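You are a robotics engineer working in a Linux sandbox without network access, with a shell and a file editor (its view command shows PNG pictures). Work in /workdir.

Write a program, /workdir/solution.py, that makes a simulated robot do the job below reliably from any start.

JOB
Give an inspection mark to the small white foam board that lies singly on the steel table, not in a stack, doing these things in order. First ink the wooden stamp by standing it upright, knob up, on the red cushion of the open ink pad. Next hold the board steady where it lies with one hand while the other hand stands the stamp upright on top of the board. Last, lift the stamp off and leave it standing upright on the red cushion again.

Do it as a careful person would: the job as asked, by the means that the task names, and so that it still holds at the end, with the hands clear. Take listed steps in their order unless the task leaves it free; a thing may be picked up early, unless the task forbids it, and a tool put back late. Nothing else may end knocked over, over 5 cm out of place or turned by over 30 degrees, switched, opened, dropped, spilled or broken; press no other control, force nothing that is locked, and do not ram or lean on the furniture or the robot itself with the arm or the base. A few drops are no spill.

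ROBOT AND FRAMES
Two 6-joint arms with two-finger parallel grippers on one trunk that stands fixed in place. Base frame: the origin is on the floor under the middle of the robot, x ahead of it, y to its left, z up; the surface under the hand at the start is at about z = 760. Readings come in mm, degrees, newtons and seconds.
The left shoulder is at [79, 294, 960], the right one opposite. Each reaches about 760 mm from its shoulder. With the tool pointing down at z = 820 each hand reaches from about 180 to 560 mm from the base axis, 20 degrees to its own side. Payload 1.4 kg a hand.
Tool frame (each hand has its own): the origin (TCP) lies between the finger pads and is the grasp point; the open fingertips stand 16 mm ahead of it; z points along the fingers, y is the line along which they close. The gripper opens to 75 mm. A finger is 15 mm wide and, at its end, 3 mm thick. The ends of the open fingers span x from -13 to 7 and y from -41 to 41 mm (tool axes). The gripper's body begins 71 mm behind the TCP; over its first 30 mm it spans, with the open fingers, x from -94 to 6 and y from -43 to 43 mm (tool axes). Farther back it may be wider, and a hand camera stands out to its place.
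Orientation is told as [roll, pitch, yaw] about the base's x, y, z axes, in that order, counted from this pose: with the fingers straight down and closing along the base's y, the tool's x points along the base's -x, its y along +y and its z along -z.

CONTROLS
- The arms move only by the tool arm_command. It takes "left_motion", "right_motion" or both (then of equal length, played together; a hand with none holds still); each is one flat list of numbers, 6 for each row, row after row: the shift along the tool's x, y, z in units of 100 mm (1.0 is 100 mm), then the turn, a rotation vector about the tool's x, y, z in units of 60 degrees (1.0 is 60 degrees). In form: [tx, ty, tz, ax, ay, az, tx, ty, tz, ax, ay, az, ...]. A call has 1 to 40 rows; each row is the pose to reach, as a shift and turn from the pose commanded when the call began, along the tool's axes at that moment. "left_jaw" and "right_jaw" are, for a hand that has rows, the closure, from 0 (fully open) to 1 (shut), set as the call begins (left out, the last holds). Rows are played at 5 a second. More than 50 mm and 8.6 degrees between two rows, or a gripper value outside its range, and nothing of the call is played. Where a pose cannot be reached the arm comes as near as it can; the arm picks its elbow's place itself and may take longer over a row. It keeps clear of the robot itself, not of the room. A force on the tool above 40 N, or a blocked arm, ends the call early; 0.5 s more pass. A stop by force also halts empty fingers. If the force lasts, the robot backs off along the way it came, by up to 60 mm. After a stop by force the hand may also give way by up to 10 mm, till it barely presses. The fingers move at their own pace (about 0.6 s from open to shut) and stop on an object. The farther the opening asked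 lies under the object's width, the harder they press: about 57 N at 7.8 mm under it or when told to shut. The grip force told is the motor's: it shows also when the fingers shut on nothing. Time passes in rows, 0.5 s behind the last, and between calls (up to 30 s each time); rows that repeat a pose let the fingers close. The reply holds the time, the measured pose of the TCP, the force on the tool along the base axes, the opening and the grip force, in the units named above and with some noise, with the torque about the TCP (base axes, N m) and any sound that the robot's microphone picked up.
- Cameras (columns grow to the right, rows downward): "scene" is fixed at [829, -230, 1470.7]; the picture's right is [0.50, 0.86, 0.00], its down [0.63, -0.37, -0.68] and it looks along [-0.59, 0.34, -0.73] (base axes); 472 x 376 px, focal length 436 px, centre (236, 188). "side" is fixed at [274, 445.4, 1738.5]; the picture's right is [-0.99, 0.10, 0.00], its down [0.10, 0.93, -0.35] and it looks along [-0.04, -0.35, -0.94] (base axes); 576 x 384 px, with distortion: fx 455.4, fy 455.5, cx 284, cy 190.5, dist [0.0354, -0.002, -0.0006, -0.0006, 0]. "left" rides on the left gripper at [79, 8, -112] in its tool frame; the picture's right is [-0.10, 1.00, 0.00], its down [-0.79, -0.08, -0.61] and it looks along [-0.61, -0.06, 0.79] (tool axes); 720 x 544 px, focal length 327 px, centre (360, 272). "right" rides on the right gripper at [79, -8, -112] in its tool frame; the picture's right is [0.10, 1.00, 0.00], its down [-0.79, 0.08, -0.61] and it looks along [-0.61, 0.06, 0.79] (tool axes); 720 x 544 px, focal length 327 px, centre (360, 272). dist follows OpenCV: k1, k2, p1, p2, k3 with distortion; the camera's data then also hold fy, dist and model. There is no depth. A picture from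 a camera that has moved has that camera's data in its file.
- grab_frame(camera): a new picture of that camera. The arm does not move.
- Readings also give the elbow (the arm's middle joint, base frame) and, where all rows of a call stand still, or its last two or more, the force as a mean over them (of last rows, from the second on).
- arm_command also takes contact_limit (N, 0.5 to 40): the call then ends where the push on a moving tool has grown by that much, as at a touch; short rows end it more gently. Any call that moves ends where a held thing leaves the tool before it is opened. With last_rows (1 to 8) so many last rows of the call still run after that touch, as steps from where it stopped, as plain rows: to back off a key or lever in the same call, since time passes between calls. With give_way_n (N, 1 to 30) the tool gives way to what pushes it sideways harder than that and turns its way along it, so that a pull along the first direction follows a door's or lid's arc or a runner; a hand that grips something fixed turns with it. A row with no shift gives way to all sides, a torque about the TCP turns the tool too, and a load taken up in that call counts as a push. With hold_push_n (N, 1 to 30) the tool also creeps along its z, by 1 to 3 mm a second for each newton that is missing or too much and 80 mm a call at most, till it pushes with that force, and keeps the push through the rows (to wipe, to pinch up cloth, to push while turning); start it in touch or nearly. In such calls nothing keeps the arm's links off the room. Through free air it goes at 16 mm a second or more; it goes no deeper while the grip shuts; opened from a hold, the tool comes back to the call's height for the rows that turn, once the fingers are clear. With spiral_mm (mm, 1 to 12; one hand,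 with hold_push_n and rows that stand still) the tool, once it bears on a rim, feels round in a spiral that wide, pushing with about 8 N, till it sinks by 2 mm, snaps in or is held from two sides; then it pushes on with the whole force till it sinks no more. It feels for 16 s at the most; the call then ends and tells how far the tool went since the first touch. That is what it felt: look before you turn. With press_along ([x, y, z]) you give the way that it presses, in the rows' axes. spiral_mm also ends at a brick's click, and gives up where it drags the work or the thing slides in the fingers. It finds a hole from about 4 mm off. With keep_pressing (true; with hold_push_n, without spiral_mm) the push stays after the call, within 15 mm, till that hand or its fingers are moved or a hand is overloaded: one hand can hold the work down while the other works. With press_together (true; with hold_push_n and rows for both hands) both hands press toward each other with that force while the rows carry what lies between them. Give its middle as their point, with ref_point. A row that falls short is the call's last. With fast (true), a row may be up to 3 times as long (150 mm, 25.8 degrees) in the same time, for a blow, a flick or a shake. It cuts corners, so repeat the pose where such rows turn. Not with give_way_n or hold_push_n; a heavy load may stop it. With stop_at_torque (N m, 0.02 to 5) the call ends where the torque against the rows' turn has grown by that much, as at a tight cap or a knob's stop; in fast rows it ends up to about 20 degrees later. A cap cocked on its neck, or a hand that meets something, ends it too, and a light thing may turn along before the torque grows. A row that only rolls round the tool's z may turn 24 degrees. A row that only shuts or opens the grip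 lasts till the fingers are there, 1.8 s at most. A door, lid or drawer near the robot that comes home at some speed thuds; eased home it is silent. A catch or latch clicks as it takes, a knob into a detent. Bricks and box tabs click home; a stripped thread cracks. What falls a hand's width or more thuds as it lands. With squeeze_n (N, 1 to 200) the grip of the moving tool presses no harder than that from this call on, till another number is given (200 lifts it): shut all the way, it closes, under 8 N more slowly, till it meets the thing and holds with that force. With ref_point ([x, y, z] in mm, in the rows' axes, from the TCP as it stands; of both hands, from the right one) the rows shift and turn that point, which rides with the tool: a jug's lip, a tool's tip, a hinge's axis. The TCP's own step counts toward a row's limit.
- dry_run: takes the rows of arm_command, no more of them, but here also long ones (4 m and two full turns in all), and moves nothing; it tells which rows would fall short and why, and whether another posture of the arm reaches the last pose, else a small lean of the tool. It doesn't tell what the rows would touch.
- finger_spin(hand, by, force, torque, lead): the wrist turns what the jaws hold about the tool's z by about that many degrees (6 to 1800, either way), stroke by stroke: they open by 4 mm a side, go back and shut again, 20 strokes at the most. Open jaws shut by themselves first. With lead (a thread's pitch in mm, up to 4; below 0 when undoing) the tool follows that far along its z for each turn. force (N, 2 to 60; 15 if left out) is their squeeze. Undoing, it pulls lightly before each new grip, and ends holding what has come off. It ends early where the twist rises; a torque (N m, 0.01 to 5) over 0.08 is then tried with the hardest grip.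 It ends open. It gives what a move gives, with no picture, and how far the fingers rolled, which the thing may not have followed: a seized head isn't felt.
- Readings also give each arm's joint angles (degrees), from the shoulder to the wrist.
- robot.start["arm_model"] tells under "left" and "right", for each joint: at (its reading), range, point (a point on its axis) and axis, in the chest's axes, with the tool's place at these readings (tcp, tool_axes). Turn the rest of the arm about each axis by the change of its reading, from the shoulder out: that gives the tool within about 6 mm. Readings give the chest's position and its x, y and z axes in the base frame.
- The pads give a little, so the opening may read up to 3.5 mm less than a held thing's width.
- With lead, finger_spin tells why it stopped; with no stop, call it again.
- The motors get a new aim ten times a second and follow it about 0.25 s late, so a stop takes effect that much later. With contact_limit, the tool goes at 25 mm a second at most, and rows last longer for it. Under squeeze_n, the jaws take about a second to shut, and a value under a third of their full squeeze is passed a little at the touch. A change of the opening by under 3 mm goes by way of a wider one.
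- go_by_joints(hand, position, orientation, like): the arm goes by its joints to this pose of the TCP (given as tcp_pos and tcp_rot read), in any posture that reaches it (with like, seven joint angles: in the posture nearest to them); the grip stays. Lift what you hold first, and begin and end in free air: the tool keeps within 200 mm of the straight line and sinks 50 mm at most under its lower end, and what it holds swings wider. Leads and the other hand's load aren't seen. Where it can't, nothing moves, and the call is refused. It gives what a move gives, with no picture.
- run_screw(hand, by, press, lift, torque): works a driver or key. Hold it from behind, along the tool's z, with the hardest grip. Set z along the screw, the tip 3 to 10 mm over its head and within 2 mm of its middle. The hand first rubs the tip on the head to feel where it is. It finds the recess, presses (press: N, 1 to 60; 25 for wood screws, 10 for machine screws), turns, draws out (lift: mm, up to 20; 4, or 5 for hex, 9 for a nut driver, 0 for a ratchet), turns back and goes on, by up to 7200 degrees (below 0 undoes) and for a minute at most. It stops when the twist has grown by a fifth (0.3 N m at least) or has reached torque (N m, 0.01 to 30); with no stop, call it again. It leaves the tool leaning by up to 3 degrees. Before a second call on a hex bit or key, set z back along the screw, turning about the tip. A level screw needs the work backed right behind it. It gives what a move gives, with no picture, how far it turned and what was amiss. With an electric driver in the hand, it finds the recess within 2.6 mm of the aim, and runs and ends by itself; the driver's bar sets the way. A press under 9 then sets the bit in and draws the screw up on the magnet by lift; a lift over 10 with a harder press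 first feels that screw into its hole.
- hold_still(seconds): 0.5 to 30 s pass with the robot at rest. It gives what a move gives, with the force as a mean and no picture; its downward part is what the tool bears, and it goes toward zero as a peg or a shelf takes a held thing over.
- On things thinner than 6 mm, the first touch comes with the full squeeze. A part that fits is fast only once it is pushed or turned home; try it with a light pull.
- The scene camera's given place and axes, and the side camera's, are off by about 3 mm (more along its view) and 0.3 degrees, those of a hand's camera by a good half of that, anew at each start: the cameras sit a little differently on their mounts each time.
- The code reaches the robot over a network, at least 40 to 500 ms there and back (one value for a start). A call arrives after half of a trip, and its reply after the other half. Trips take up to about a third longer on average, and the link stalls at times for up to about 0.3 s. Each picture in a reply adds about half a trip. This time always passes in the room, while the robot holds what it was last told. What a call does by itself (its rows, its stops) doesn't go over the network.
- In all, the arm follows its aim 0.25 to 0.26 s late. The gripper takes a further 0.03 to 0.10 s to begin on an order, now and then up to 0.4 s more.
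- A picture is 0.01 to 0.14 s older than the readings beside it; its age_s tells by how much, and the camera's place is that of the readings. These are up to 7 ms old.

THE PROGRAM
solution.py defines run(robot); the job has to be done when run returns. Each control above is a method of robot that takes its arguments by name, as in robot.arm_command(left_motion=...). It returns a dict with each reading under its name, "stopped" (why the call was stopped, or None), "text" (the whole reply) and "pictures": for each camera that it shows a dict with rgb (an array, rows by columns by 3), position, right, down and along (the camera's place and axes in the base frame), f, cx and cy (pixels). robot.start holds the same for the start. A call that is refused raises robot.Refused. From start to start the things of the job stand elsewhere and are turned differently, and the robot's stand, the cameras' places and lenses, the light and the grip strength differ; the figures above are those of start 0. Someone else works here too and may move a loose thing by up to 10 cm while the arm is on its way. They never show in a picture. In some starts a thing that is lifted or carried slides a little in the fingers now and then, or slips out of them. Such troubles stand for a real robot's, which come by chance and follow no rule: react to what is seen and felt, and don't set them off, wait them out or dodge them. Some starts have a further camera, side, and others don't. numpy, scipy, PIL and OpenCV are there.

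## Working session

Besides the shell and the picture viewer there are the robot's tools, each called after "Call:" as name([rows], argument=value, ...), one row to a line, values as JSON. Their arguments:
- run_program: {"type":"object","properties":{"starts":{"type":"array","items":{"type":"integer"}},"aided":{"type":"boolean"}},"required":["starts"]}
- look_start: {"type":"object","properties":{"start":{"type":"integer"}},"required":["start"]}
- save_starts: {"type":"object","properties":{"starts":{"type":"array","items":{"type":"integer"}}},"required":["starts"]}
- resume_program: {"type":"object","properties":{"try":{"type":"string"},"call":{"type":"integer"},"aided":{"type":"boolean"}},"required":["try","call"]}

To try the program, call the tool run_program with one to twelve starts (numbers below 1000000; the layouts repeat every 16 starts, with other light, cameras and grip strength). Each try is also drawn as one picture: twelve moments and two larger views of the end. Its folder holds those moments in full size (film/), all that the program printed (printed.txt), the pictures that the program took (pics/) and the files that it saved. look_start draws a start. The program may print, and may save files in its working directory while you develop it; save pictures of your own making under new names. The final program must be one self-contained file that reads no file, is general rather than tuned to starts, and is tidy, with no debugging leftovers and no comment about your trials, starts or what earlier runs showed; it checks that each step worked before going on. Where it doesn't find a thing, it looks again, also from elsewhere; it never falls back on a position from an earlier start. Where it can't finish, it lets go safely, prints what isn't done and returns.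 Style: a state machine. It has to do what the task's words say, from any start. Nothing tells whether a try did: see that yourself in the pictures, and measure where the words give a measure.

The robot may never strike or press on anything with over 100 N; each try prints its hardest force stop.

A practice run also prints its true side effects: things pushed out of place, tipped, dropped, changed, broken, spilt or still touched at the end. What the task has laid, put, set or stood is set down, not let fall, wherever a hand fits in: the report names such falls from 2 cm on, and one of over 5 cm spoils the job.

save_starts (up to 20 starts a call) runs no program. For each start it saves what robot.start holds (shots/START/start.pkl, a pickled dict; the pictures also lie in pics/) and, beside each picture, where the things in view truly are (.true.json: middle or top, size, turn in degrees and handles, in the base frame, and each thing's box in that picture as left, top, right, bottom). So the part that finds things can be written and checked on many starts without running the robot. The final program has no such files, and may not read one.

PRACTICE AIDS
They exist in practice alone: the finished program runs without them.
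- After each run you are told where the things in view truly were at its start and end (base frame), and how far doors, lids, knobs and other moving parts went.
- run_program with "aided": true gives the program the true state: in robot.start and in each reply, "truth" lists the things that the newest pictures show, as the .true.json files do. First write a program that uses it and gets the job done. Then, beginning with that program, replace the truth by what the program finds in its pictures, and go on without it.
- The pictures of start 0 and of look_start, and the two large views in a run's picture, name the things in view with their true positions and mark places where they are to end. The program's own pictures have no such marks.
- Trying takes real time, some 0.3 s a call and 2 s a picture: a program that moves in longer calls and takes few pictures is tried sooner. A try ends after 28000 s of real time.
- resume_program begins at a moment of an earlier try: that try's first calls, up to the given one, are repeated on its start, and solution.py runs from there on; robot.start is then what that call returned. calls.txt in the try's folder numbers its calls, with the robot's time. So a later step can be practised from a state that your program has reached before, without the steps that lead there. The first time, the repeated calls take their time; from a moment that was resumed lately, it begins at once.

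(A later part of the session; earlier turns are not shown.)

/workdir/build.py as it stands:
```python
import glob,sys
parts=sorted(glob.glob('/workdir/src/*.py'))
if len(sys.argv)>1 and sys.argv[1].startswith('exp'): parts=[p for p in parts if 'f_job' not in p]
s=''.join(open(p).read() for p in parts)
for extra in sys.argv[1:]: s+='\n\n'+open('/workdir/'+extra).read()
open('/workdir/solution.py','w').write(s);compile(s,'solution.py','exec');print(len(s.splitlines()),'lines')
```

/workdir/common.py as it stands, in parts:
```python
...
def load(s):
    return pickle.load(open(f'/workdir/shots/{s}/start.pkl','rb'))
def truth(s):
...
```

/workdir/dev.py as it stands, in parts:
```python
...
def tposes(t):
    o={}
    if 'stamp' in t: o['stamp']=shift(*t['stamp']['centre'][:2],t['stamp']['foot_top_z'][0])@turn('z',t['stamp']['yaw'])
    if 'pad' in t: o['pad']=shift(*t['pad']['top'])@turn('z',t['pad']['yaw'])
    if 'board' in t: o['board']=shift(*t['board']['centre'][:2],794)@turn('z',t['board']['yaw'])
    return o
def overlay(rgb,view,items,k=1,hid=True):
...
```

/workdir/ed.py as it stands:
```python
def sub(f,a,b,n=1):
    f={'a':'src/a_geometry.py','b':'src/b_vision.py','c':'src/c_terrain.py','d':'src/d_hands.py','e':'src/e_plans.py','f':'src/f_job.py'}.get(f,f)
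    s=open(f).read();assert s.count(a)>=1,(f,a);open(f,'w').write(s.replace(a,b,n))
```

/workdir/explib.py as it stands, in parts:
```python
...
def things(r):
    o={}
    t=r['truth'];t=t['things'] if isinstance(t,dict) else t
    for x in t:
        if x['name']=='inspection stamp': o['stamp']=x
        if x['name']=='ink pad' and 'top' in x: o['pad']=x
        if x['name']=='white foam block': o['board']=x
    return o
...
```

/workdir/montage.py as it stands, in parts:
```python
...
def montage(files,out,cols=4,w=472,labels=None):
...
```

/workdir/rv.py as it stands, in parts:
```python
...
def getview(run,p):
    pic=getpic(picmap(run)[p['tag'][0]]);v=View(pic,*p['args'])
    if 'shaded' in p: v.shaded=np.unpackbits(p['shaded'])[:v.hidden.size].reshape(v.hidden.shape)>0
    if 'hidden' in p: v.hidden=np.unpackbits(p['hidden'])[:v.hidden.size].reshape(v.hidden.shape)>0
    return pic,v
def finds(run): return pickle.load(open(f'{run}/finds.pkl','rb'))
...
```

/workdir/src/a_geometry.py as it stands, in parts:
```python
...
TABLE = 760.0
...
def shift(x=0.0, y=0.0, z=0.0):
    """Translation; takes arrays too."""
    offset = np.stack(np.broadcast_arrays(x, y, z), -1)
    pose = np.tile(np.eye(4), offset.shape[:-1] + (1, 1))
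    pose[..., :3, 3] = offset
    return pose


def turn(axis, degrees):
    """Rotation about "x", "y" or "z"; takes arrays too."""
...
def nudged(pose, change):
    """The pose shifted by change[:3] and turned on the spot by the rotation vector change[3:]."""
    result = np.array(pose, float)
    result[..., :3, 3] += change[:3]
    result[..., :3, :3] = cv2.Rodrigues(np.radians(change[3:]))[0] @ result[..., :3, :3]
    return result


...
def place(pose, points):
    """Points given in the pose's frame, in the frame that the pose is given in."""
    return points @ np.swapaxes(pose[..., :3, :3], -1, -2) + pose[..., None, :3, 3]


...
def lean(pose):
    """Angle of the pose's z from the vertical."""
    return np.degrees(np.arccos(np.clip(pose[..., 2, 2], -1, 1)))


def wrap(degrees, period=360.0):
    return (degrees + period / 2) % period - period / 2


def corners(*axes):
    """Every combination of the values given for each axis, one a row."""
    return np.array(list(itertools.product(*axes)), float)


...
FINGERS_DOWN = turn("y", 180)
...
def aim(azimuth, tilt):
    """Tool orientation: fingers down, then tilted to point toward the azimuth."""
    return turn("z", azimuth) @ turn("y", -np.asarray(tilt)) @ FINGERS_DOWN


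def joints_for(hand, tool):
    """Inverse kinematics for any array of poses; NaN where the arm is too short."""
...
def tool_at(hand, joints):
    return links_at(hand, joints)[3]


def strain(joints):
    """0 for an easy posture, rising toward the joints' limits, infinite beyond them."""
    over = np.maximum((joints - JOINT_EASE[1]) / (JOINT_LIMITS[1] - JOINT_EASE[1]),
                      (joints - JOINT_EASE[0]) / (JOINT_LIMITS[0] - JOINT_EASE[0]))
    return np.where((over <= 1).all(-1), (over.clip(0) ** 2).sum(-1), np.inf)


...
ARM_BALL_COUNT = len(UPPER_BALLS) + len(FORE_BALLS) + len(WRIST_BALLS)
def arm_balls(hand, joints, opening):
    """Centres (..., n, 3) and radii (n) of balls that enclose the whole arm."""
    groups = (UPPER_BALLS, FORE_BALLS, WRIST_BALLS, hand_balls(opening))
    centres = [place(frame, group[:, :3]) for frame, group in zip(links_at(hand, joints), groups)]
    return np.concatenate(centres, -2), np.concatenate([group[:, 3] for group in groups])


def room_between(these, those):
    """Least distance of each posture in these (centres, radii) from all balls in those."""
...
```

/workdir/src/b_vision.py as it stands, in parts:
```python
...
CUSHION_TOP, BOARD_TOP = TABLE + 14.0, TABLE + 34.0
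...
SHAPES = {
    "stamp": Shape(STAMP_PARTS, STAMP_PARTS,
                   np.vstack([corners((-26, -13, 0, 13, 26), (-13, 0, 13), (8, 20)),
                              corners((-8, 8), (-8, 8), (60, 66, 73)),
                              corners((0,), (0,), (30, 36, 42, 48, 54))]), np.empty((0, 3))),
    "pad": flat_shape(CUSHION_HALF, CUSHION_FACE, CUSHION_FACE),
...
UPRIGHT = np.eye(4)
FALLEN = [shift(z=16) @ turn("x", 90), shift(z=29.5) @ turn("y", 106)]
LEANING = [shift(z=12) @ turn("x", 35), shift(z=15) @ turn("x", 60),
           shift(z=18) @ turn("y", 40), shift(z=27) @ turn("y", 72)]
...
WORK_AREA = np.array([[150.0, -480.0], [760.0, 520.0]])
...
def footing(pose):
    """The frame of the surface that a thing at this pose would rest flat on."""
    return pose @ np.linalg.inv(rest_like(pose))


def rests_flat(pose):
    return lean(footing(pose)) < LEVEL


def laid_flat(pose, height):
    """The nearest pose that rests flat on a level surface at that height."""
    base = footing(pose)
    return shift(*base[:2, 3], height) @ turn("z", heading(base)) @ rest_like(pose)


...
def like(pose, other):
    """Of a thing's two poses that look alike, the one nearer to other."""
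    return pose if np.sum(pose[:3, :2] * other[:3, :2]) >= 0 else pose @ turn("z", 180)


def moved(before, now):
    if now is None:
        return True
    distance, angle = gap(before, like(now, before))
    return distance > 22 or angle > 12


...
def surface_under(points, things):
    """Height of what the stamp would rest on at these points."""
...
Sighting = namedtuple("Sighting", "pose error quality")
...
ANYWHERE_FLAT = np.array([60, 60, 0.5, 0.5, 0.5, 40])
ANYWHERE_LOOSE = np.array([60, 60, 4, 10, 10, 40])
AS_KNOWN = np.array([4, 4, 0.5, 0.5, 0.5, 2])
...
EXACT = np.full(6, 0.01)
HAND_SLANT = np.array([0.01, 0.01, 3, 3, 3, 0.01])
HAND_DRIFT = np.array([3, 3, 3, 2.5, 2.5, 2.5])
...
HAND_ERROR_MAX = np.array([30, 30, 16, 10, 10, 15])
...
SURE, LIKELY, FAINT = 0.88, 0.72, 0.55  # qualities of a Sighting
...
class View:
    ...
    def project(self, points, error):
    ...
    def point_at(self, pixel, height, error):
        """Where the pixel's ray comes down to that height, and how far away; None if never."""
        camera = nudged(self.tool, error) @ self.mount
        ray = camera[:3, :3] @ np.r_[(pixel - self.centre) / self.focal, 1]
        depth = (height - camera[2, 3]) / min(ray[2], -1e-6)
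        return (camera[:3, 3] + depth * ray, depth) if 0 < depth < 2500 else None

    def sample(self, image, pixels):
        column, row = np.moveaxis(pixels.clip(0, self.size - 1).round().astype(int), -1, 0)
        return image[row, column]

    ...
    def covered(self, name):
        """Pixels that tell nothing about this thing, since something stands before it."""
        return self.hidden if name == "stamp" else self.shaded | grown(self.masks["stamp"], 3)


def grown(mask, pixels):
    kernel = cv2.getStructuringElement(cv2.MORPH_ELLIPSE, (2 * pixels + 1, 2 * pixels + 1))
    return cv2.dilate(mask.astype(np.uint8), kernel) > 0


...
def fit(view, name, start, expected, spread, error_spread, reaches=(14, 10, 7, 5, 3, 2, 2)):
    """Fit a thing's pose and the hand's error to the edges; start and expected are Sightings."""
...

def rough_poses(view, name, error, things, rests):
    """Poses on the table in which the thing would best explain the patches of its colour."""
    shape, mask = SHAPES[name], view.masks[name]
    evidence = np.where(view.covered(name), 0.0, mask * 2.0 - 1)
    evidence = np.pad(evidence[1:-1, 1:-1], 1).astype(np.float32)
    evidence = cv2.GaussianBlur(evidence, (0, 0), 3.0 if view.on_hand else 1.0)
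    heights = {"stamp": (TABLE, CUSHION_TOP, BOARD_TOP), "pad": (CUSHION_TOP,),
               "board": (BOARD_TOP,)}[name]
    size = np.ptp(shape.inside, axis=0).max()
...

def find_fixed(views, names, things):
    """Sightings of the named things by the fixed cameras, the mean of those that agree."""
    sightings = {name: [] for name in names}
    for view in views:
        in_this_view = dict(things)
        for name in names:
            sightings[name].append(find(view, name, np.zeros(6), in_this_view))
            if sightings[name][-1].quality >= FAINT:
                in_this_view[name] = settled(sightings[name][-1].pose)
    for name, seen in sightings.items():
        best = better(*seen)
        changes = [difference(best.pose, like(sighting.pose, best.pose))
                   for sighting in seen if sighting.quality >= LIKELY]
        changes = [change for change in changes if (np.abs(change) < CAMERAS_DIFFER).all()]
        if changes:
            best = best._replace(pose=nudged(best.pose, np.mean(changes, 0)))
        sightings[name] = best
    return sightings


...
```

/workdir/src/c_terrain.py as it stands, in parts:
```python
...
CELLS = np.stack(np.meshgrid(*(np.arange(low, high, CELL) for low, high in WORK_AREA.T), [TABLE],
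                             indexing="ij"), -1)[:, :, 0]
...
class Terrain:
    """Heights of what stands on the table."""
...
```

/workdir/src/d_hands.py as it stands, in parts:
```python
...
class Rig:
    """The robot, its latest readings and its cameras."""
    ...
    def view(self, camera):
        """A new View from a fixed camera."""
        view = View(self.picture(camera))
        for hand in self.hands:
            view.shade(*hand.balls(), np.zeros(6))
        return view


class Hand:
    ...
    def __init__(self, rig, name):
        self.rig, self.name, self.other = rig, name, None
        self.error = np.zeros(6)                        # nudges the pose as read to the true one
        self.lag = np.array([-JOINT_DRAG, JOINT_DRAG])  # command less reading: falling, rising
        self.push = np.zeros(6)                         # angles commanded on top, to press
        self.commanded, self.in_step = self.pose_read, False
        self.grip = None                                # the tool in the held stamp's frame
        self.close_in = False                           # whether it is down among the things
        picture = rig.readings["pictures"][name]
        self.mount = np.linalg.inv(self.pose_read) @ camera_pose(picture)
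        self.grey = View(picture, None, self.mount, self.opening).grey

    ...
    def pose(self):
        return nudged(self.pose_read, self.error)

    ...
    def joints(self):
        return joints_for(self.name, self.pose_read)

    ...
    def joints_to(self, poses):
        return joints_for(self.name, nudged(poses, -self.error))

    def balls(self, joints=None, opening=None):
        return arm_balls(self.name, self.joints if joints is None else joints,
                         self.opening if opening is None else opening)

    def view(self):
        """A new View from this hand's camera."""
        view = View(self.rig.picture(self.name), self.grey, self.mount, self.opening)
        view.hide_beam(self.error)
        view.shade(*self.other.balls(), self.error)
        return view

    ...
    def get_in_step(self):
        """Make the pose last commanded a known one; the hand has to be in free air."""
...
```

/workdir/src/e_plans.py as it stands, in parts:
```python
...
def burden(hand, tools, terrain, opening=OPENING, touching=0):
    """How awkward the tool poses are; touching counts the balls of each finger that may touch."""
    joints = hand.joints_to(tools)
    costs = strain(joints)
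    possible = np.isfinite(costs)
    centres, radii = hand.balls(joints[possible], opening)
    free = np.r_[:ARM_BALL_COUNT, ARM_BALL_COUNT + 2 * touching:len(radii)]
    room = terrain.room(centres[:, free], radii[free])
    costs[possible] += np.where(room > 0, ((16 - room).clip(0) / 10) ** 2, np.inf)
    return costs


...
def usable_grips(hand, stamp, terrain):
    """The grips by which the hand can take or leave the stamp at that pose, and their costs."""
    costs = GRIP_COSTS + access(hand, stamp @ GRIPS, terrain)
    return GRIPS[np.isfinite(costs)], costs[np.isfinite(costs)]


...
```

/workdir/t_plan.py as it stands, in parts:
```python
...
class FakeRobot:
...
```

```bash
cd /workdir && python - <<'E'
from rv import *
def P(p,r): return shift(*p)@turn('z',r[2])@turn('y',r[1])@turn('x',r[0])@FINGERS_DOWN
L=P([451.6,-6.7,895.8],[-0.1,-40.2,-50.2]);R=P([508.2,-82.9,796.6],[0.9,-18.7,25.4])
a=arm_balls('left',joints_for('left',L),28);b=arm_balls('right',joints_for('right',R),0)
D=cdist(a[0],b[0])-a[1][:,None]-b[1]
print(joints_for('left',L),joints_for('right',R),ARM_BALL_COUNT)
for k in np.argsort(D,axis=None)[:8]:
    i,j=np.unravel_index(k,D.shape);print(i,j,D[i,j].round(1),place(np.linalg.inv(L),a[0][[i]]),place(np.linalg.inv(R),b[0][[j]]))
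# usable grips on a lying stamp
from t_plan import FakeRobot
rig=Rig(FakeRobot(6));T=tposes(truth(6));T['stamp']=shift(248,-113,760)@turn('z',60)@FALLEN[0]
g,c=usable_grips(rig.hands[1],T['stamp'],Terrain(T,np.zeros(CELLS.shape[:2],bool),['stamp']))
for k in np.argsort(c)[:10]: print(c[k].round(1),g[k][:3,3],(T['stamp']@g[k])[:3,2],place(T['stamp']@g[k],corners((-13,7),(31,),(16,)))[:,2]-760)
E
grep -n "travel\|glide" runs/022_start9/dbg.txt | awk '/\[1[23][0-9] |\[14[0-9] /' | cut -c1-150 | sed 's/  */ /g'
```

```text
[-35.9  27.4  96.2  17.0  -9.2  11.0] [ 25.5  51.2  72.7  37.4   0.9   0.1] 13
27 8 21.6 [[-76.0 -29.0 -58.0]] [[ -44.0    1.1 -240.3]]
35 8 22.0 [[-76.0 -28.0 -76.0]] [[ -44.0    1.1 -240.3]]
27 41 22.4 [[-76.0 -29.0 -58.0]] [[ -44.0    0.0 -190.0]]
27 40 28.1 [[-76.0 -29.0 -58.0]] [[ -44.0    0.0 -165.0]]
36 8 30.0 [[-76.0   0.0 -76.0]] [[ -44.0    1.1 -240.3]]
35 41 31.9 [[-76.0 -28.0 -76.0]] [[ -44.0    0.0 -190.0]]
28 11 34.0 [[-76.0  29.0 -58.0]] [[ -99.0    0.1 -164.3]]
13 31 34.0 [[ -2.0 -15.0  10.0]] [[-12.0  28.0 -76.0]]
7.0 [  0.0   5.6  65.2] [-0.5  0.3 -0.8] [  1.0  13.0]
7.3 [  0.0   5.6  65.3] [-0.5  0.3 -0.8] [  1.0  13.3]
7.7 [  0.0   5.5  64.5] [-0.4  0.2 -0.9] [  1.1  11.1]
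9.0 [  0.0   5.2  63.9] [-0.3  0.2 -0.9] [ 1.4  9.3]
9.0 [-17.8  20.0  11.0] [-0.1 -0.2 -1.0] [ 17.2  22.3]
9.0 [ 18.0  20.0  11.0] [ 0.0 -0.0 -1.0] [ 20.0  20.0]
9.0 [-26.1  18.9  11.0] [ 0.1  0.2 -1.0] [ 22.8  17.7]
9.0 [-22.0  20.0  11.0] [ 0.0 -0.0 -1.0] [ 20.0  20.0]
9.0 [ 13.9  18.9  11.0] [ 0.1  0.2 -1.0] [ 22.8  17.7]
9.0 [ 22.2  20.0  11.0] [-0.1 -0.2 -1.0] [ 17.2  22.3]
140:[122 t 287] r travel [ 0.2 -0.1 3.6 0.2 -0.2 -0.1] q [25.0 41.0 67.0 54.0 3.0 -1.0]
144:[127 t 295] r glide [ 2.6 1.6 2.5 0.3 -0.6 -0.1] lag [ 0.2 0.6 0.6 -0.4 -0.2 -0.1] F [-2.1, -1.8, 0.3]
145:[128 t 296] r glide [-0.8 0.1 -0.6 -0.2 0.1 0.2] lag [-0.0 0.5 0.3 0.0 -0.0 -0.2] F [4.0, 2.3, 1.2]
151:[133 t 310] l travel [-2.4 -2.1 -1.5 -0.3 0.3 -0.5] q [-34.0 -2.0 129.0 20.0 -30.0 39.0]
154:[137 t 314] l glide [ 0.4 -0.3 -0.8 0.1 -0.2 -0.1] lag [-0.3 0.5 -0.8 0.6 0.2 -0.3] F [-1.9, 2.9, 0.2]
157:[139 t 318] l glide [-1.3 0.4 -1.8 0.3 0.2 -0.0] lag [-0.2 -0.7 -0.9 0.4 0.0 -0.1] F [2.1, -1.3, -3.5]
162:[144 t 326] l glide [ 0.7 0.5 -2.2 -0.0 0.6 0.6] lag [ 0.2 -0.4 1.0 -0.7 -0.8 1.0] F [0.4, -0.4, 1.6]
163:[145 t 327] l glide [-0.1 -1.4 -2.3 0.1 0.4 0.2] lag [ 0.1 -1.1 1.1 -0.7 -1.0 1.0] F [1.6, 0.1, -1.3]
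164:[146 t 328] l glide [ 0.7 0.7 -2.3 0.2 0.3 0.1] lag [ 0.2 -1.3 1.2 -0.8 -0.9 0.7] F [0.2, -0.5, -0.8]
```

View /workdir/runs/023_start9/film.png

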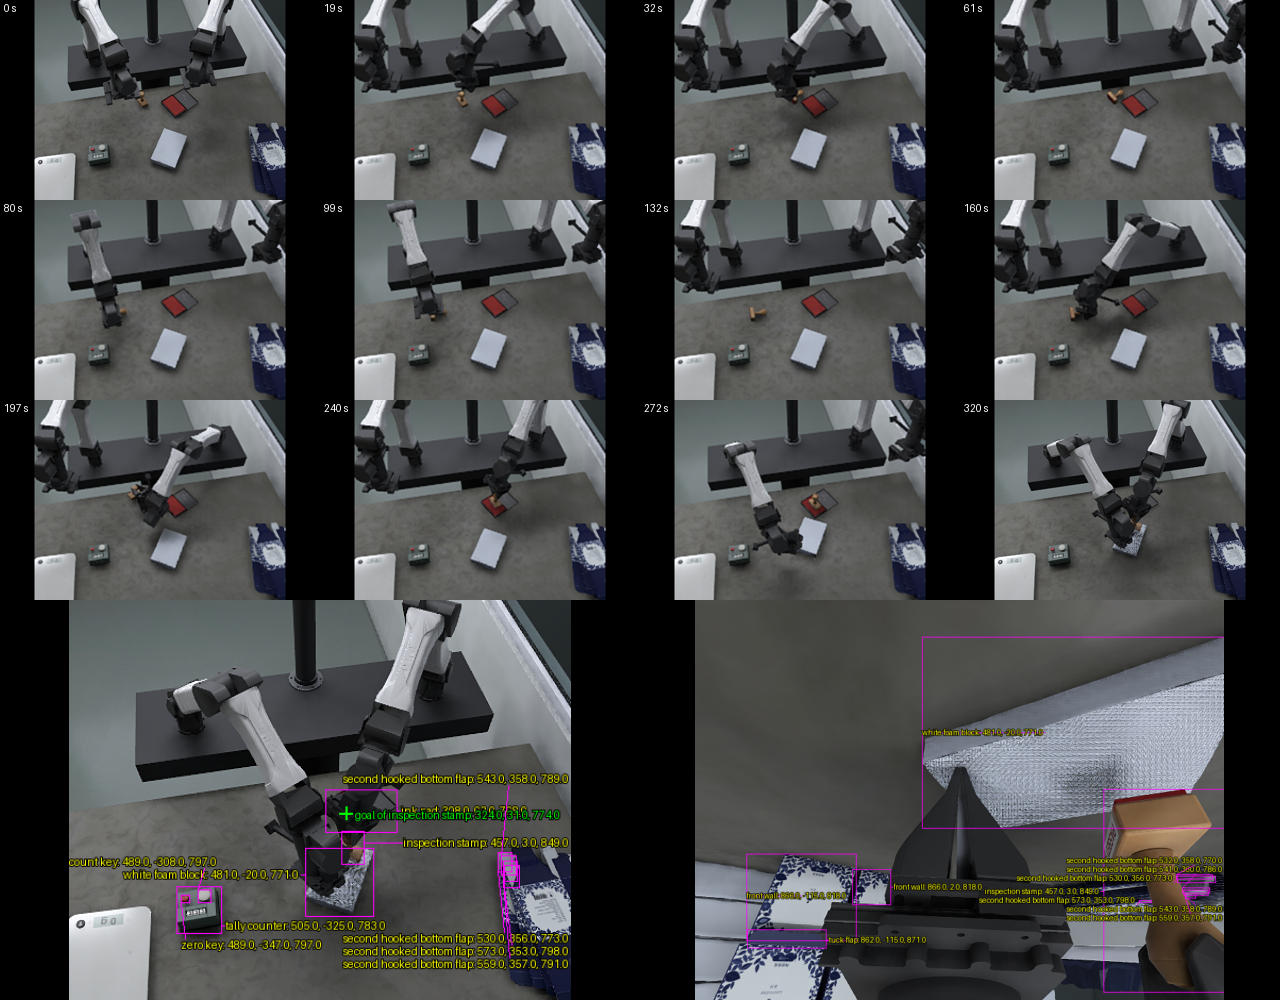

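```bash
cd /workdir && cat > exp_guard.py <<'E'
import re,pickle
np.set_printoptions(precision=1,suppress=True,linewidth=200)
def run(robot):
    robot.start['pictures']={c:robot.grab_frame(camera=c)['pictures'][c] for c in ('left','right','scene')}
    rig=Rig(robot);h=max(rig.hands,key=lambda h:h.pose[2,3]);o=h.other;h.get_in_step();ob=o.balls();rng=np.random.default_rng(0);out=[]
    print(h.name,o.joints,o.opening,h.opening)
    while len(out)<160:
        e=o.pose[:3,3]+np.r_[rng.normal(0,45,2),rng.uniform(30,110)];az=rng.uniform(0,360);R=aim(az,rng.uniform(-40,50))
        a=rng.uniform(0,2*np.pi);d=np.r_[np.cos(a),np.sin(a),rng.uniform(0,.5)]
        T=np.array([shift(*(e+d*s))@R for s in np.arange(300,-1,-3.0)]);J=h.joints_to(T)
        room=np.where(np.isfinite(J).all(1),room_between(h.balls(np.nan_to_num(J)),ob),np.nan)
        if not (room<-8).any(): continue
        k=np.argmax(room<-8);i=max(0,k-34);T,J,room=T[i:k],J[i:k],room[i:k]
        if len(T)<20 or not np.isfinite(strain(J)).all() or room[0]<50: continue
        via=h.joints+np.linspace(0,1,5)[1:-1,None]*(J[0]-h.joints)
        if room_between(h.balls(via),ob).min()<50: continue
        steps=np.linalg.inv(h.commanded)@np.vstack([tool_at(h.name,via),T])
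        rows=np.c_[steps[:,:3,3]/100,Rotation.from_matrix(steps[:,:3,:3]).as_rotvec(degrees=True)/60]
        r=robot.dry_run(**{h.name+'_motion':rows.ravel().tolist()})
        if len(out)<2: print(r['text'][:700])
        out.append((h.name,o.joints,o.opening,h.opening,J,room,r['text']))
    pickle.dump(out,open('guard.pkl','wb'))
E
python build.py exp_guard.py; grep -n "== mark" runs/017_start2[0-4]/dbg.txt
```

```text
1271 lines
runs/017_start20/dbg.txt:46:[ 46 t   96] == mark
runs/017_start21/dbg.txt:38:[ 35 t   77] == mark
runs/017_start22/dbg.txt:44:[ 40 t   82] == mark
runs/017_start23/dbg.txt:45:[ 43 t  112] == mark
runs/017_start24/dbg.txt:39:[ 36 t   81] == mark
```

Call:
resume_program(try="017_start21", call=35)

```text
start 21: the program ran to its end; ended at 158 s after 164 calls; force stops 0; side effects: foam sheet is still touched; picture: runs/024_start21/film.png
truly, at the start (base frame, mm): inspection stamp middle [327.0, -67.0, 798.0], turned 104.0 degrees; ink pad top [283.0, 274.0, 774.0], turned -100.0 degrees; white foam block middle [475.0, -54.0, 777.0], turned 41.0 degrees; count key middle [439.0, -258.0, 797.0], slid to -0.0 (shut 0.0, open 5.0); zero key middle [439.0, -297.0, 797.0], slid to -0.0 (shut 0.0, open 5.0); ink pad middle [319.0, 268.0, 768.0], turned -100.0 degrees; tally counter middle [455.0, -275.0, 783.0], turned -90.0 degrees; second hooked bottom flap middle [493.0, 408.0, 789.0], turned to 3.7 degrees (shut 90.0, open 0.0); second hooked bottom flap middle [480.0, 406.0, 773.0], turned to 2.5 degrees (shut 90.0, open 0.0); second hooked bottom flap middle [491.0, 410.0, 786.0], turned to 3.5 degrees (shut 90.0, open 0.0); second hooked bottom flap middle [490.0, 412.0, 783.0], turned to 2.7 degrees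 (shut 90.0, open 0.0); second hooked bottom flap middle [509.0, 407.0, 791.0], turned to 2.5 degrees (shut 90.0, open 0.0); second hooked bottom flap middle [489.0, 413.0, 779.0], turned to 2.5 degrees (shut 90.0, open 0.0); second hooked bottom flap middle [523.0, 403.0, 798.0], turned to 3.6 degrees (shut 90.0, open 0.0); second hooked bottom flap middle [488.0, 415.0, 776.0], turned to 2.3 degrees (shut 90.0, open 0.0); bottom tongue flap middle [489.0, 430.0, 791.0], turned to -3.5 degrees (shut 90.0, open 0.0)
truly, at the end (base frame, mm): inspection stamp middle [280.0, 274.0, 812.0], turned 83.0 degrees; ink pad top [283.0, 274.0, 774.0], turned -100.0 degrees; white foam block middle [476.0, -53.0, 771.0], turned 41.0 degrees; count key middle [439.0, -258.0, 797.0], slid to -0.0 (shut 0.0, open 5.0); tally counter middle [455.0, -275.0, 783.0], turned -90.0 degrees; zero key middle [439.0, -297.0, 797.0], slid to -0.0 (shut 0.0, open 5.0); ink pad middle [319.0, 268.0, 768.0], turned -100.0 degrees; bottom tongue flap middle [489.0, 430.0, 791.0], turned to -3.5 degrees (shut 90.0, open 0.0); bottom tongue flap middle [487.0, 431.0, 788.0], turned to -3.8 degrees (shut 90.0, open 0.0); second hooked bottom flap middle [493.0, 408.0, 789.0], turned to 3.7 degrees (shut 90.0, open 0.0); bottom tongue flap middle [486.0, 433.0, 785.0], turned to -3.2 degrees (shut 90.0, open 0.0); second hooked bottom flap middle [491.0, 410.0, 786.0], turned to 3.5 degrees (shut 90.0, open 0.0); bottom tongue flap middle [478.0, 428.0, 775.0], turned to -2.6 degrees (shut 90.0, open 0.0); second hooked bottom flap middle [480.0, 406.0, 773.0], turned to 2.5 degrees (shut 90.0, open 0.0); bottom tongue flap middle [485.0, 435.0, 781.0], turned to -2.5 degrees (shut 90.0, open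 0.0); second hooked bottom flap middle [490.0, 412.0, 783.0], turned to 2.7 degrees (shut 90.0, open 0.0)
truly, parts that move: count key slides from 0 (shut) to 5 (open) mm: -0 at the start, -0 to -0 on the way, -0 at the end; zero key slides from 0 (shut) to 5 (open) mm: -0 at the start, -0 to -0 on the way, -0 at the end; second hooked bottom flap turns from 90 (shut) to 0 (open) degrees: 3.7 at the start, 3.7 to 3.7 on the way, 3.7 at the end; second hooked bottom flap turns from 90 (shut) to 0 (open) degrees: 2.5 at the start, 2.5 to 2.5 on the way, 2.5 at the end; second hooked bottom flap turns from 90 (shut) to 0 (open) degrees: 3.5 at the start, 3.5 to 3.5 on the way, 3.5 at the end; second hooked bottom flap turns from 90 (shut) to 0 (open) degrees: 2.7 at the start, 2.7 to 2.7 on the way, 2.7 at the end; second hooked bottom flap turns from 90 (shut) to 0 (open) degrees: 2.5 at the start, 2.5 to 2.5 on the way, 2.5 at the end; second hooked bottom flap turns from 90 (shut) to 0 (open) degrees: 2.5 at the start, 2.5 to 2.5 on the way, 2.5 at the end
left [ 13.2  38.6  99.2  31.1  38.2 -67.2] 0.0 62.2
every row is in reach
every row is in reach
```

```bash
cd /workdir && cat > t_guard.py <<'E'
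from rv import *
import re,collections,sys
O=sum((pickle.load(open(f,'rb')) for f in glob.glob('runs/*/guard.pkl')),[]);res=[]
print(len(O),collections.Counter(re.sub(r'[-\d.]+','N',o[-1])[:120] for o in O).most_common(5))
for name,oj,oo,ho,J,room,text in O:
    m=re.search(r'row (\d+)[^;]*other arm',text)
    if not m: continue
    k=int(m.group(1))-4
    if k<0: print('early',text[:100]);continue
    other='right' if name=='left' else 'left'
    a=arm_balls(name,J[k],ho);b=arm_balls(other,oj,oo);D=cdist(a[0],b[0])-a[1][:,None]-b[1];i,j=np.unravel_index(D.argmin(),D.shape)
    res.append((D.min(),i,j))
res.sort(reverse=True);print(len(res),np.array([r[0] for r in res]));print([(round(a),int(b),int(c)) for a,b,c in res[:25]])
E
python t_guard.py
```

```text
160 [('every row is in reach', 147), ('left hand would fall short: row N, N (row N: the arm would meet the other arm; short by N mm and N degrees; no clear pos', 2), ('left hand would fall short: row N, N, N, N, N, N, N, N, N, N, N, N, N, N, N, N, N, N, N, N, N, N, N, N, N, N, N, N, N, N', 2), ('left hand would fall short: row N (row N: the arm would meet the other arm; short by N mm and N degrees; no clear postur', 2), ('left hand would fall short: row N, N, N, N, N, N (row N: the arm would meet the other arm; short by N mm and N degrees; ', 2)]
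11 [16.8  3.4  2.8  2.8  1.7 -2.9 -3.0 -3.4 -3.4 -6.0 -7.4]
[(17, 12, 5), (3, 27, 8), (3, 14, 28), (3, 12, 5), (2, 18, 28), (-3, 27, 7), (-3, 15, 34), (-3, 12, 8), (-3, 12, 3), (-6, 14, 38), (-7, 27, 39)]
```

```bash
cd /workdir && grep "failed r settle" runs/022_start6/dbg.txt | grep -o "right_tcp_pos.*right_ft" ; python - <<'E'
from rv import *
run='runs/022_start6'
for c in (94,96):
    p=[p for p in finds(run) if p['tag'][0]==c][-1];pic,v=getview(run,p);s=Sighting(*p['result'])
    T=nudged(v.tool,s.error);print(c,'read',v.tool[:3,3],'true',T[:3,3],T[:3,2],'knob',place(s.pose,np.array([[0,0,66.]])),'before',p['things']['stamp'][:3,3],lean(p['things']['stamp']), place(p['things']['stamp'],np.array([[0,0,66.]])))
E
grep -B22 -m1 "SETBACK fetch" runs/022_start6/dbg.txt | head -14 | cut -c1-215 | sed 's/  */ /g'
```

```text
right_tcp_pos: [302.5, -139.6, 776.6] ; right_tcp_rot: [2.8, 33.0, -29.3] ; right_ft
94 read [ 327.7 -166.7  857.9] true [ 327.0 -170.1  861.5] [-0.4  0.2 -0.9] knob [[ 305.3 -146.0  775.4]] before [ 245.9 -118.0  776.0] 90.0 [[ 302.4 -152.2  776.0]]
96 read [ 301.8 -141.6  778.5] true [ 300.7 -146.2  783.0] [-0.4  0.2 -0.9] knob [[ 306.2 -143.3  775.9]] before [ 247.9 -113.2  775.8] 90.0 [[ 305.2 -146.0  775.8]]
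[ 80 t 172] held (80, 'left') q0.82 [ 293.7 143.5 788.4] yaw 113 lean 91.0 d [ 3.2 -1.0 -7.7 -8.5 -2.7 0.8] | true [325.0, 159.0, 788.0] yaw -67.0 tilt 93 foot 767.0
[ 80 t 172] == stop_over
[ 82 t 178] held (82, 'left') q0.82 [ 247.1 -115.8 795.1] yaw 60 lean 87.4 d [ 0.4 0.2 -1.8 -4.0 -0.4 -0.4] | true [288.0, -127.0, 797.0] yaw -119.0 tilt 87 foot 778.0
[ 83 t 180] l glide [ 0.8 0.2 1.1 0.1 -0.1 0.2] lag [-0.2 0.5 -0.4 0.0 0.3 -0.2] F [-4.1, 8.5, 0.0]
[ 83 t 180] l settle [ 0.8 0.2 1.1 0.1 -0.1 0.2]
[ 84 t 182] l touch_down [-0.7 -0.4 1.4 -0.1 -0.3 -0.1] F [2.0, -2.0, 6.5]
[ 85 t 182] held (85, 'left') q0.82 [ 246.3 -116.1 777.0] yaw 60 lean 89.6 d [ 0.2 0.0 -0.4 -1.4 0.7 0.1] | true [287.0, -127.0, 779.0] yaw -119.0 tilt 89 foot 760.0
[ 87 t 186] l set_opening 62.0 62.5 0.0
[ 88 t 186] held (88, 'left') q0.88 [ 246.2 -118.1 774.9] yaw 59 lean 91.0 d [-0.9 -1.9 -3.3 1.7 0.6 -1.2] | true [287.0, -130.0, 776.0] yaw -121.0 tilt 91 foot 759.0
[ 88 t 186] == fetch
[ 91 t 203] l travel [-1.5 0.1 0.1 0.1 -0.1 -0.2] q [ 21.0 -4.0 106.0 69.0 -4.0 6.0]
[ 92 t 205] r set_opening 62.0 61.9 0.1
[ 93 t 209] r travel [ 0.9 -0.3 -0.6 0.0 -0.3 -0.1] q [ 10.0 37.0 95.0 69.0 21.0 36.0]
[ 94 t 209] find (94, 'right') stamp q0.96 [ 248.0 -113.2 775.8] yaw 60 lean 90.3 err [-0.7 -3.4 3.6 -3.8 1.5 1.1] 0.1s | true [287.0, -130.0, 776.0] yaw -121.0 tilt 91 foot 759.0
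```

```bash
cd /workdir && rm -rf src_bak_022 && cp -r src src_bak_022 && python - <<'E'
from ed import sub
s=open('src/b_vision.py').read()
a=s.index('def rough_poses(');b=s.index('def find_fixed')
s=s[:a]+'''def evidence_for(view, name):
    """An image: 1 where the thing's colour shows, -1 where not, 0 where that cannot be told."""
    evidence = np.where(view.covered(name), 0.0, view.masks[name] * 2.0 - 1)
    evidence = np.pad(evidence[1:-1, 1:-1], 1).astype(np.float32)
    return cv2.GaussianBlur(evidence, (0, 0), 3.0 if view.on_hand else 1.0)


def match(view, name, evidence, poses, error):
    """How well the thing at the poses would explain the evidence, up to 1."""
    inside, outside = (view.sample(evidence, view.project(place(poses, points), error))
                       for points in (SHAPES[name].inside, SHAPES[name].outside))
    return inside.mean(-1) - outside.clip(0).sum(-1) / max(outside.shape[-1], 1)


def unmoved(view, name, pose, error):
    """A guess: the thing is still at that pose, and the hand leans so as to see it there."""
    if not view.on_hand:
        return Sighting(pose, error, 0.0)
    evidence, leans = evidence_for(view, name), np.arange(-9, 9.1, 1.5)
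    return better(*(Sighting(pose, error + change, match(view, name, evidence, pose, error + change)
                             - np.linalg.norm(change) / 100)
                    for change in corners([0], [0], [0], leans, leans, [0])))


def anywhere(view, name, error, things, rests):
    """Guesses: poses on the table that would best explain the patches of the thing's colour."""
    shape, evidence = SHAPES[name], evidence_for(view, name)
    heights = {"stamp": (TABLE, CUSHION_TOP, BOARD_TOP), "pad": (CUSHION_TOP,),
               "board": (BOARD_TOP,)}[name]
    size = np.ptp(shape.inside, axis=0).max()
    steps = np.linspace(-0.3, 0.3, 9) * size
    mask = grown(view.masks[name], 1).astype(np.uint8)
    _, _, stats, middles = cv2.connectedComponentsWithStats(mask)
    patches = 1 + np.argsort(-stats[1:, cv2.CC_STAT_AREA])[:12]
    guesses = []
    for patch, height, rest in itertools.product(patches, heights, rests):
        middle = place(rest, shape.inside).mean(0)
        hit = view.point_at(middles[patch], height + middle[2], error)
        if hit is None or (hit[0][:2] < WORK_AREA[0]).any() or (hit[0][:2] > WORK_AREA[1]).any():
            continue
        if not 0.05 < stats[patch, cv2.CC_STAT_AREA] / (size * view.focal[0] / hit[1]) ** 2 < 4:
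            continue
        period = 180 if rest is UPRIGHT else 360
        x, y, yaw = corners(steps, steps, range(0, period, 12)).T
        poses = (shift(hit[0][0] + x, hit[0][1] + y, height) @ turn("z", yaw)
                 @ shift(-middle[0], -middle[1]) @ rest)
        score = match(view, name, evidence, poses, error)
        if name == "stamp":
            below = surface_under(place(poses, np.array([(0.0, 0.0, 20.0)]))[:, 0], things)
            score[below != height] = -1
        for _ in range(2):
            best = score.argmax()
            guesses.append(Sighting(poses[best], error, score[best]))
            score[np.abs(wrap(yaw - yaw[best], period)) < 30] = -1
    guesses.sort(key=lambda guess: -guess.quality)
    return [guess for guess in guesses[:2 + 2 * len(rests)] if guess.quality > 0]


def better(*sightings):
    return max(sightings, key=lambda sighting: sighting.quality)


def best_fit(view, name, guesses, error, spread, things):
    """The best Sighting that grows out of the guesses."""
    best = Sighting(None, error, 0.0)
    for guess in guesses:
        if view.on_hand:
            sighting = fit(view, name, guess, guess._replace(error=error), spread, HAND_SLANT)
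        else:
            sighting = fit(view, name, guess, guess, spread, EXACT, (5, 4, 3, 2, 2))
        doubt = max((np.abs(sighting.error) / HAND_ERROR_MAX).max() - 1, 0)
        if name == "stamp" and rests_flat(sighting.pose):
            foot = footing(sighting.pose)[:3, 3]
            doubt += 0.1 * (abs(foot[2] - surface_under(foot, things)) > 7)
        best = better(best, sighting._replace(quality=sighting.quality - doubt))
        if best.quality > SURE:
            break
    return best


def searches(view, name, error, known, things):
    """Guesses and their spreads, the likeliest first."""
    as_known = [] if known is None else [unmoved(view, name, known, error)]
    if as_known and rests_flat(known):
        yield as_known, ANYWHERE_FLAT
    yield anywhere(view, name, error, things, [UPRIGHT]), ANYWHERE_FLAT
    if name == "stamp":
        yield anywhere(view, name, error, things, FALLEN), ANYWHERE_FLAT
        yield as_known + anywhere(view, name, error, things, FALLEN + LEANING), ANYWHERE_LOOSE


def find(view, name, error, things):
    """The best Sighting of a thing, wherever it is in the view."""
    known = things.get(name)
    if name == "stamp" and known is not None and rests_flat(known):
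        known = laid_flat(known, surface_under(known[:3, 3], things))
    best, spread = Sighting(None, error, 0.0), ANYWHERE_FLAT
    for guesses, freedom in searches(view, name, error, known, things):
        sighting = best_fit(view, name, guesses, error, freedom, things)
        rival = freedom is ANYWHERE_LOOSE or moved(best.pose, sighting.pose)
        if sighting.quality > best.quality + 0.08 * rival:
            best, spread = sighting, freedom
        if best.quality > SURE:
            break
    if best.pose is None or known is None:
        return best
    best = best._replace(pose=like(best.pose, known))
    if view.on_hand and not moved(known, best.pose):
        spread = np.r_[AS_KNOWN[:2], spread[2:5], AS_KNOWN[5]]
        best = fit(view, name, best, Sighting(known, error, 0.0), spread, HAND_DRIFT, (3, 2))
    return best


'''+s[b:]
s=s.replace('''    if now is None:
        return True
    distance''','''    if before is None or now is None:
        return True
    distance''')
open('src/b_vision.py','w').write(s)
sub('d','''        return arm_balls(self.name, self.joints if joints is None else joints,
                         self.opening if opening is None else opening)
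''','''        """Balls round the arm, where it truly is at these joint angles."""
        centres, radii = arm_balls(self.name, self.joints if joints is None else joints,
                                   self.opening if opening is None else opening)
        return centres + self.error[:3], radii

    def misgivings(self, joints):
        """A cost for postures like those in which a step has failed."""
        return sum(3 * np.exp(-(((joints - failed) / 25) ** 2).sum(-1)) for failed in self.failures)
''')
sub('d','''        picture = rig.readings["pictures"][name]
''','''        self.failures = []                              # joint angles at which steps have failed
        picture = rig.readings["pictures"][name]
''')
sub('e','''    costs[possible] += np.where(room > 0, ((16 - room).clip(0) / 10) ** 2, np.inf)
''','''    costs[possible] += np.where(room > 0, ((16 - room).clip(0) / 10) ** 2, np.inf)
    costs[possible] += hand.misgivings(joints[possible])
''')
E
cat > t_one.py <<'E'
from rv import *
import sys
ims=[];labs=[]
for a in sys.argv[1:]:
    r,c,n=a.split(':');run='runs/'+r;p=[p for p in finds(run) if p['tag'][0]==int(c) and p['name']==n and p['kind']=='find'][-1];pic,v=getview(run,p)
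    for e in (p['error'],np.zeros(6)):
        s=find(v,n,e,p['things']);print(a,f'q{s.quality:.2f}',s.pose[:3,3],s.error,'known',p['things'][n][:3,3],'old',round(p['result'][2],2))
    ims.append(overlay(pic['rgb'],v,[(n,s)]));labs.append(c)
montage(ims,'view/m.png',3,640,labs)
E
python t_one.py 022_start3:65:pad 022_start3:71:pad 022_start13:108:pad 022_start3:104:board 017_start20:41:board 013_start14:134:pad
```

```text
022_start3:65:pad q0.72 [ 263.2  213.0  774.0] [-0.2 -1.1  4.5 -6.0  5.8  0.3] known [ 288.3  176.8  774.0] old 0.72
022_start3:65:pad q0.84 [ 283.5  186.0  774.3] [  2.7  -5.2 -11.0  -1.7   3.9  -1.7] known [ 288.3  176.8  774.0] old 0.72
022_start3:71:pad q0.74 [ 260.9  218.7  774.0] [-0.2 -1.1  4.2 -6.5  6.8  0.3] known [ 287.2  175.4  774.0] old 0.74
022_start3:71:pad q0.70 [ 270.2  210.0  774.1] [ 0.0 -0.0 -2.4 -4.3  5.3 -0.0] known [ 287.2  175.4  774.0] old 0.74
022_start13:108:pad q0.74 [ 441.4  226.6  774.0] [ 3.3 -0.9  2.3 -0.9  3.9  1.4] known [ 414.9  201.6  773.9] old 0.74
022_start13:108:pad q0.88 [ 415.6  208.1  774.2] [-0.4 -3.6 -8.8 -3.7  0.3  0.1] known [ 414.9  201.6  773.9] old 0.74
022_start3:104:board q0.97 [553.3 -10.5 794.0] [ 0.2 -2.6 -4.7  0.8  5.8 -0.8] known [554.0 -13.2 794.1] old 0.42
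022_start3:104:board q0.97 [553.9  -9.1 794.2] [ 0.0 -2.3 -2.8  0.5  5.2 -0.9] known [554.0 -13.2 794.1] old 0.42
017_start20:41:board q0.87 [ 652.1   74.8  794.1] [ 0.9 -1.0 -1.6 -1.8 -1.5 -0.2] known [ 651.2   74.3  794.1] old 0.87
017_start20:41:board q0.87 [ 651.2   75.2  794.1] [-0.0 -0.5 -1.6 -1.8 -1.4 -0.3] known [ 651.2   74.3  794.1] old 0.87
013_start14:134:pad q0.77 [ 266.1  209.2  773.9] [ 3.1  8.3 -9.3  0.5  4.7  1.4] known [ 266.6  208.5  774.0] old 0.77
013_start14:134:pad q0.76 [ 265.7  205.4  774.2] [ 0.5  1.7 -9.9  0.8  2.7  0.9] known [ 266.6  208.5  774.0] old 0.77
```

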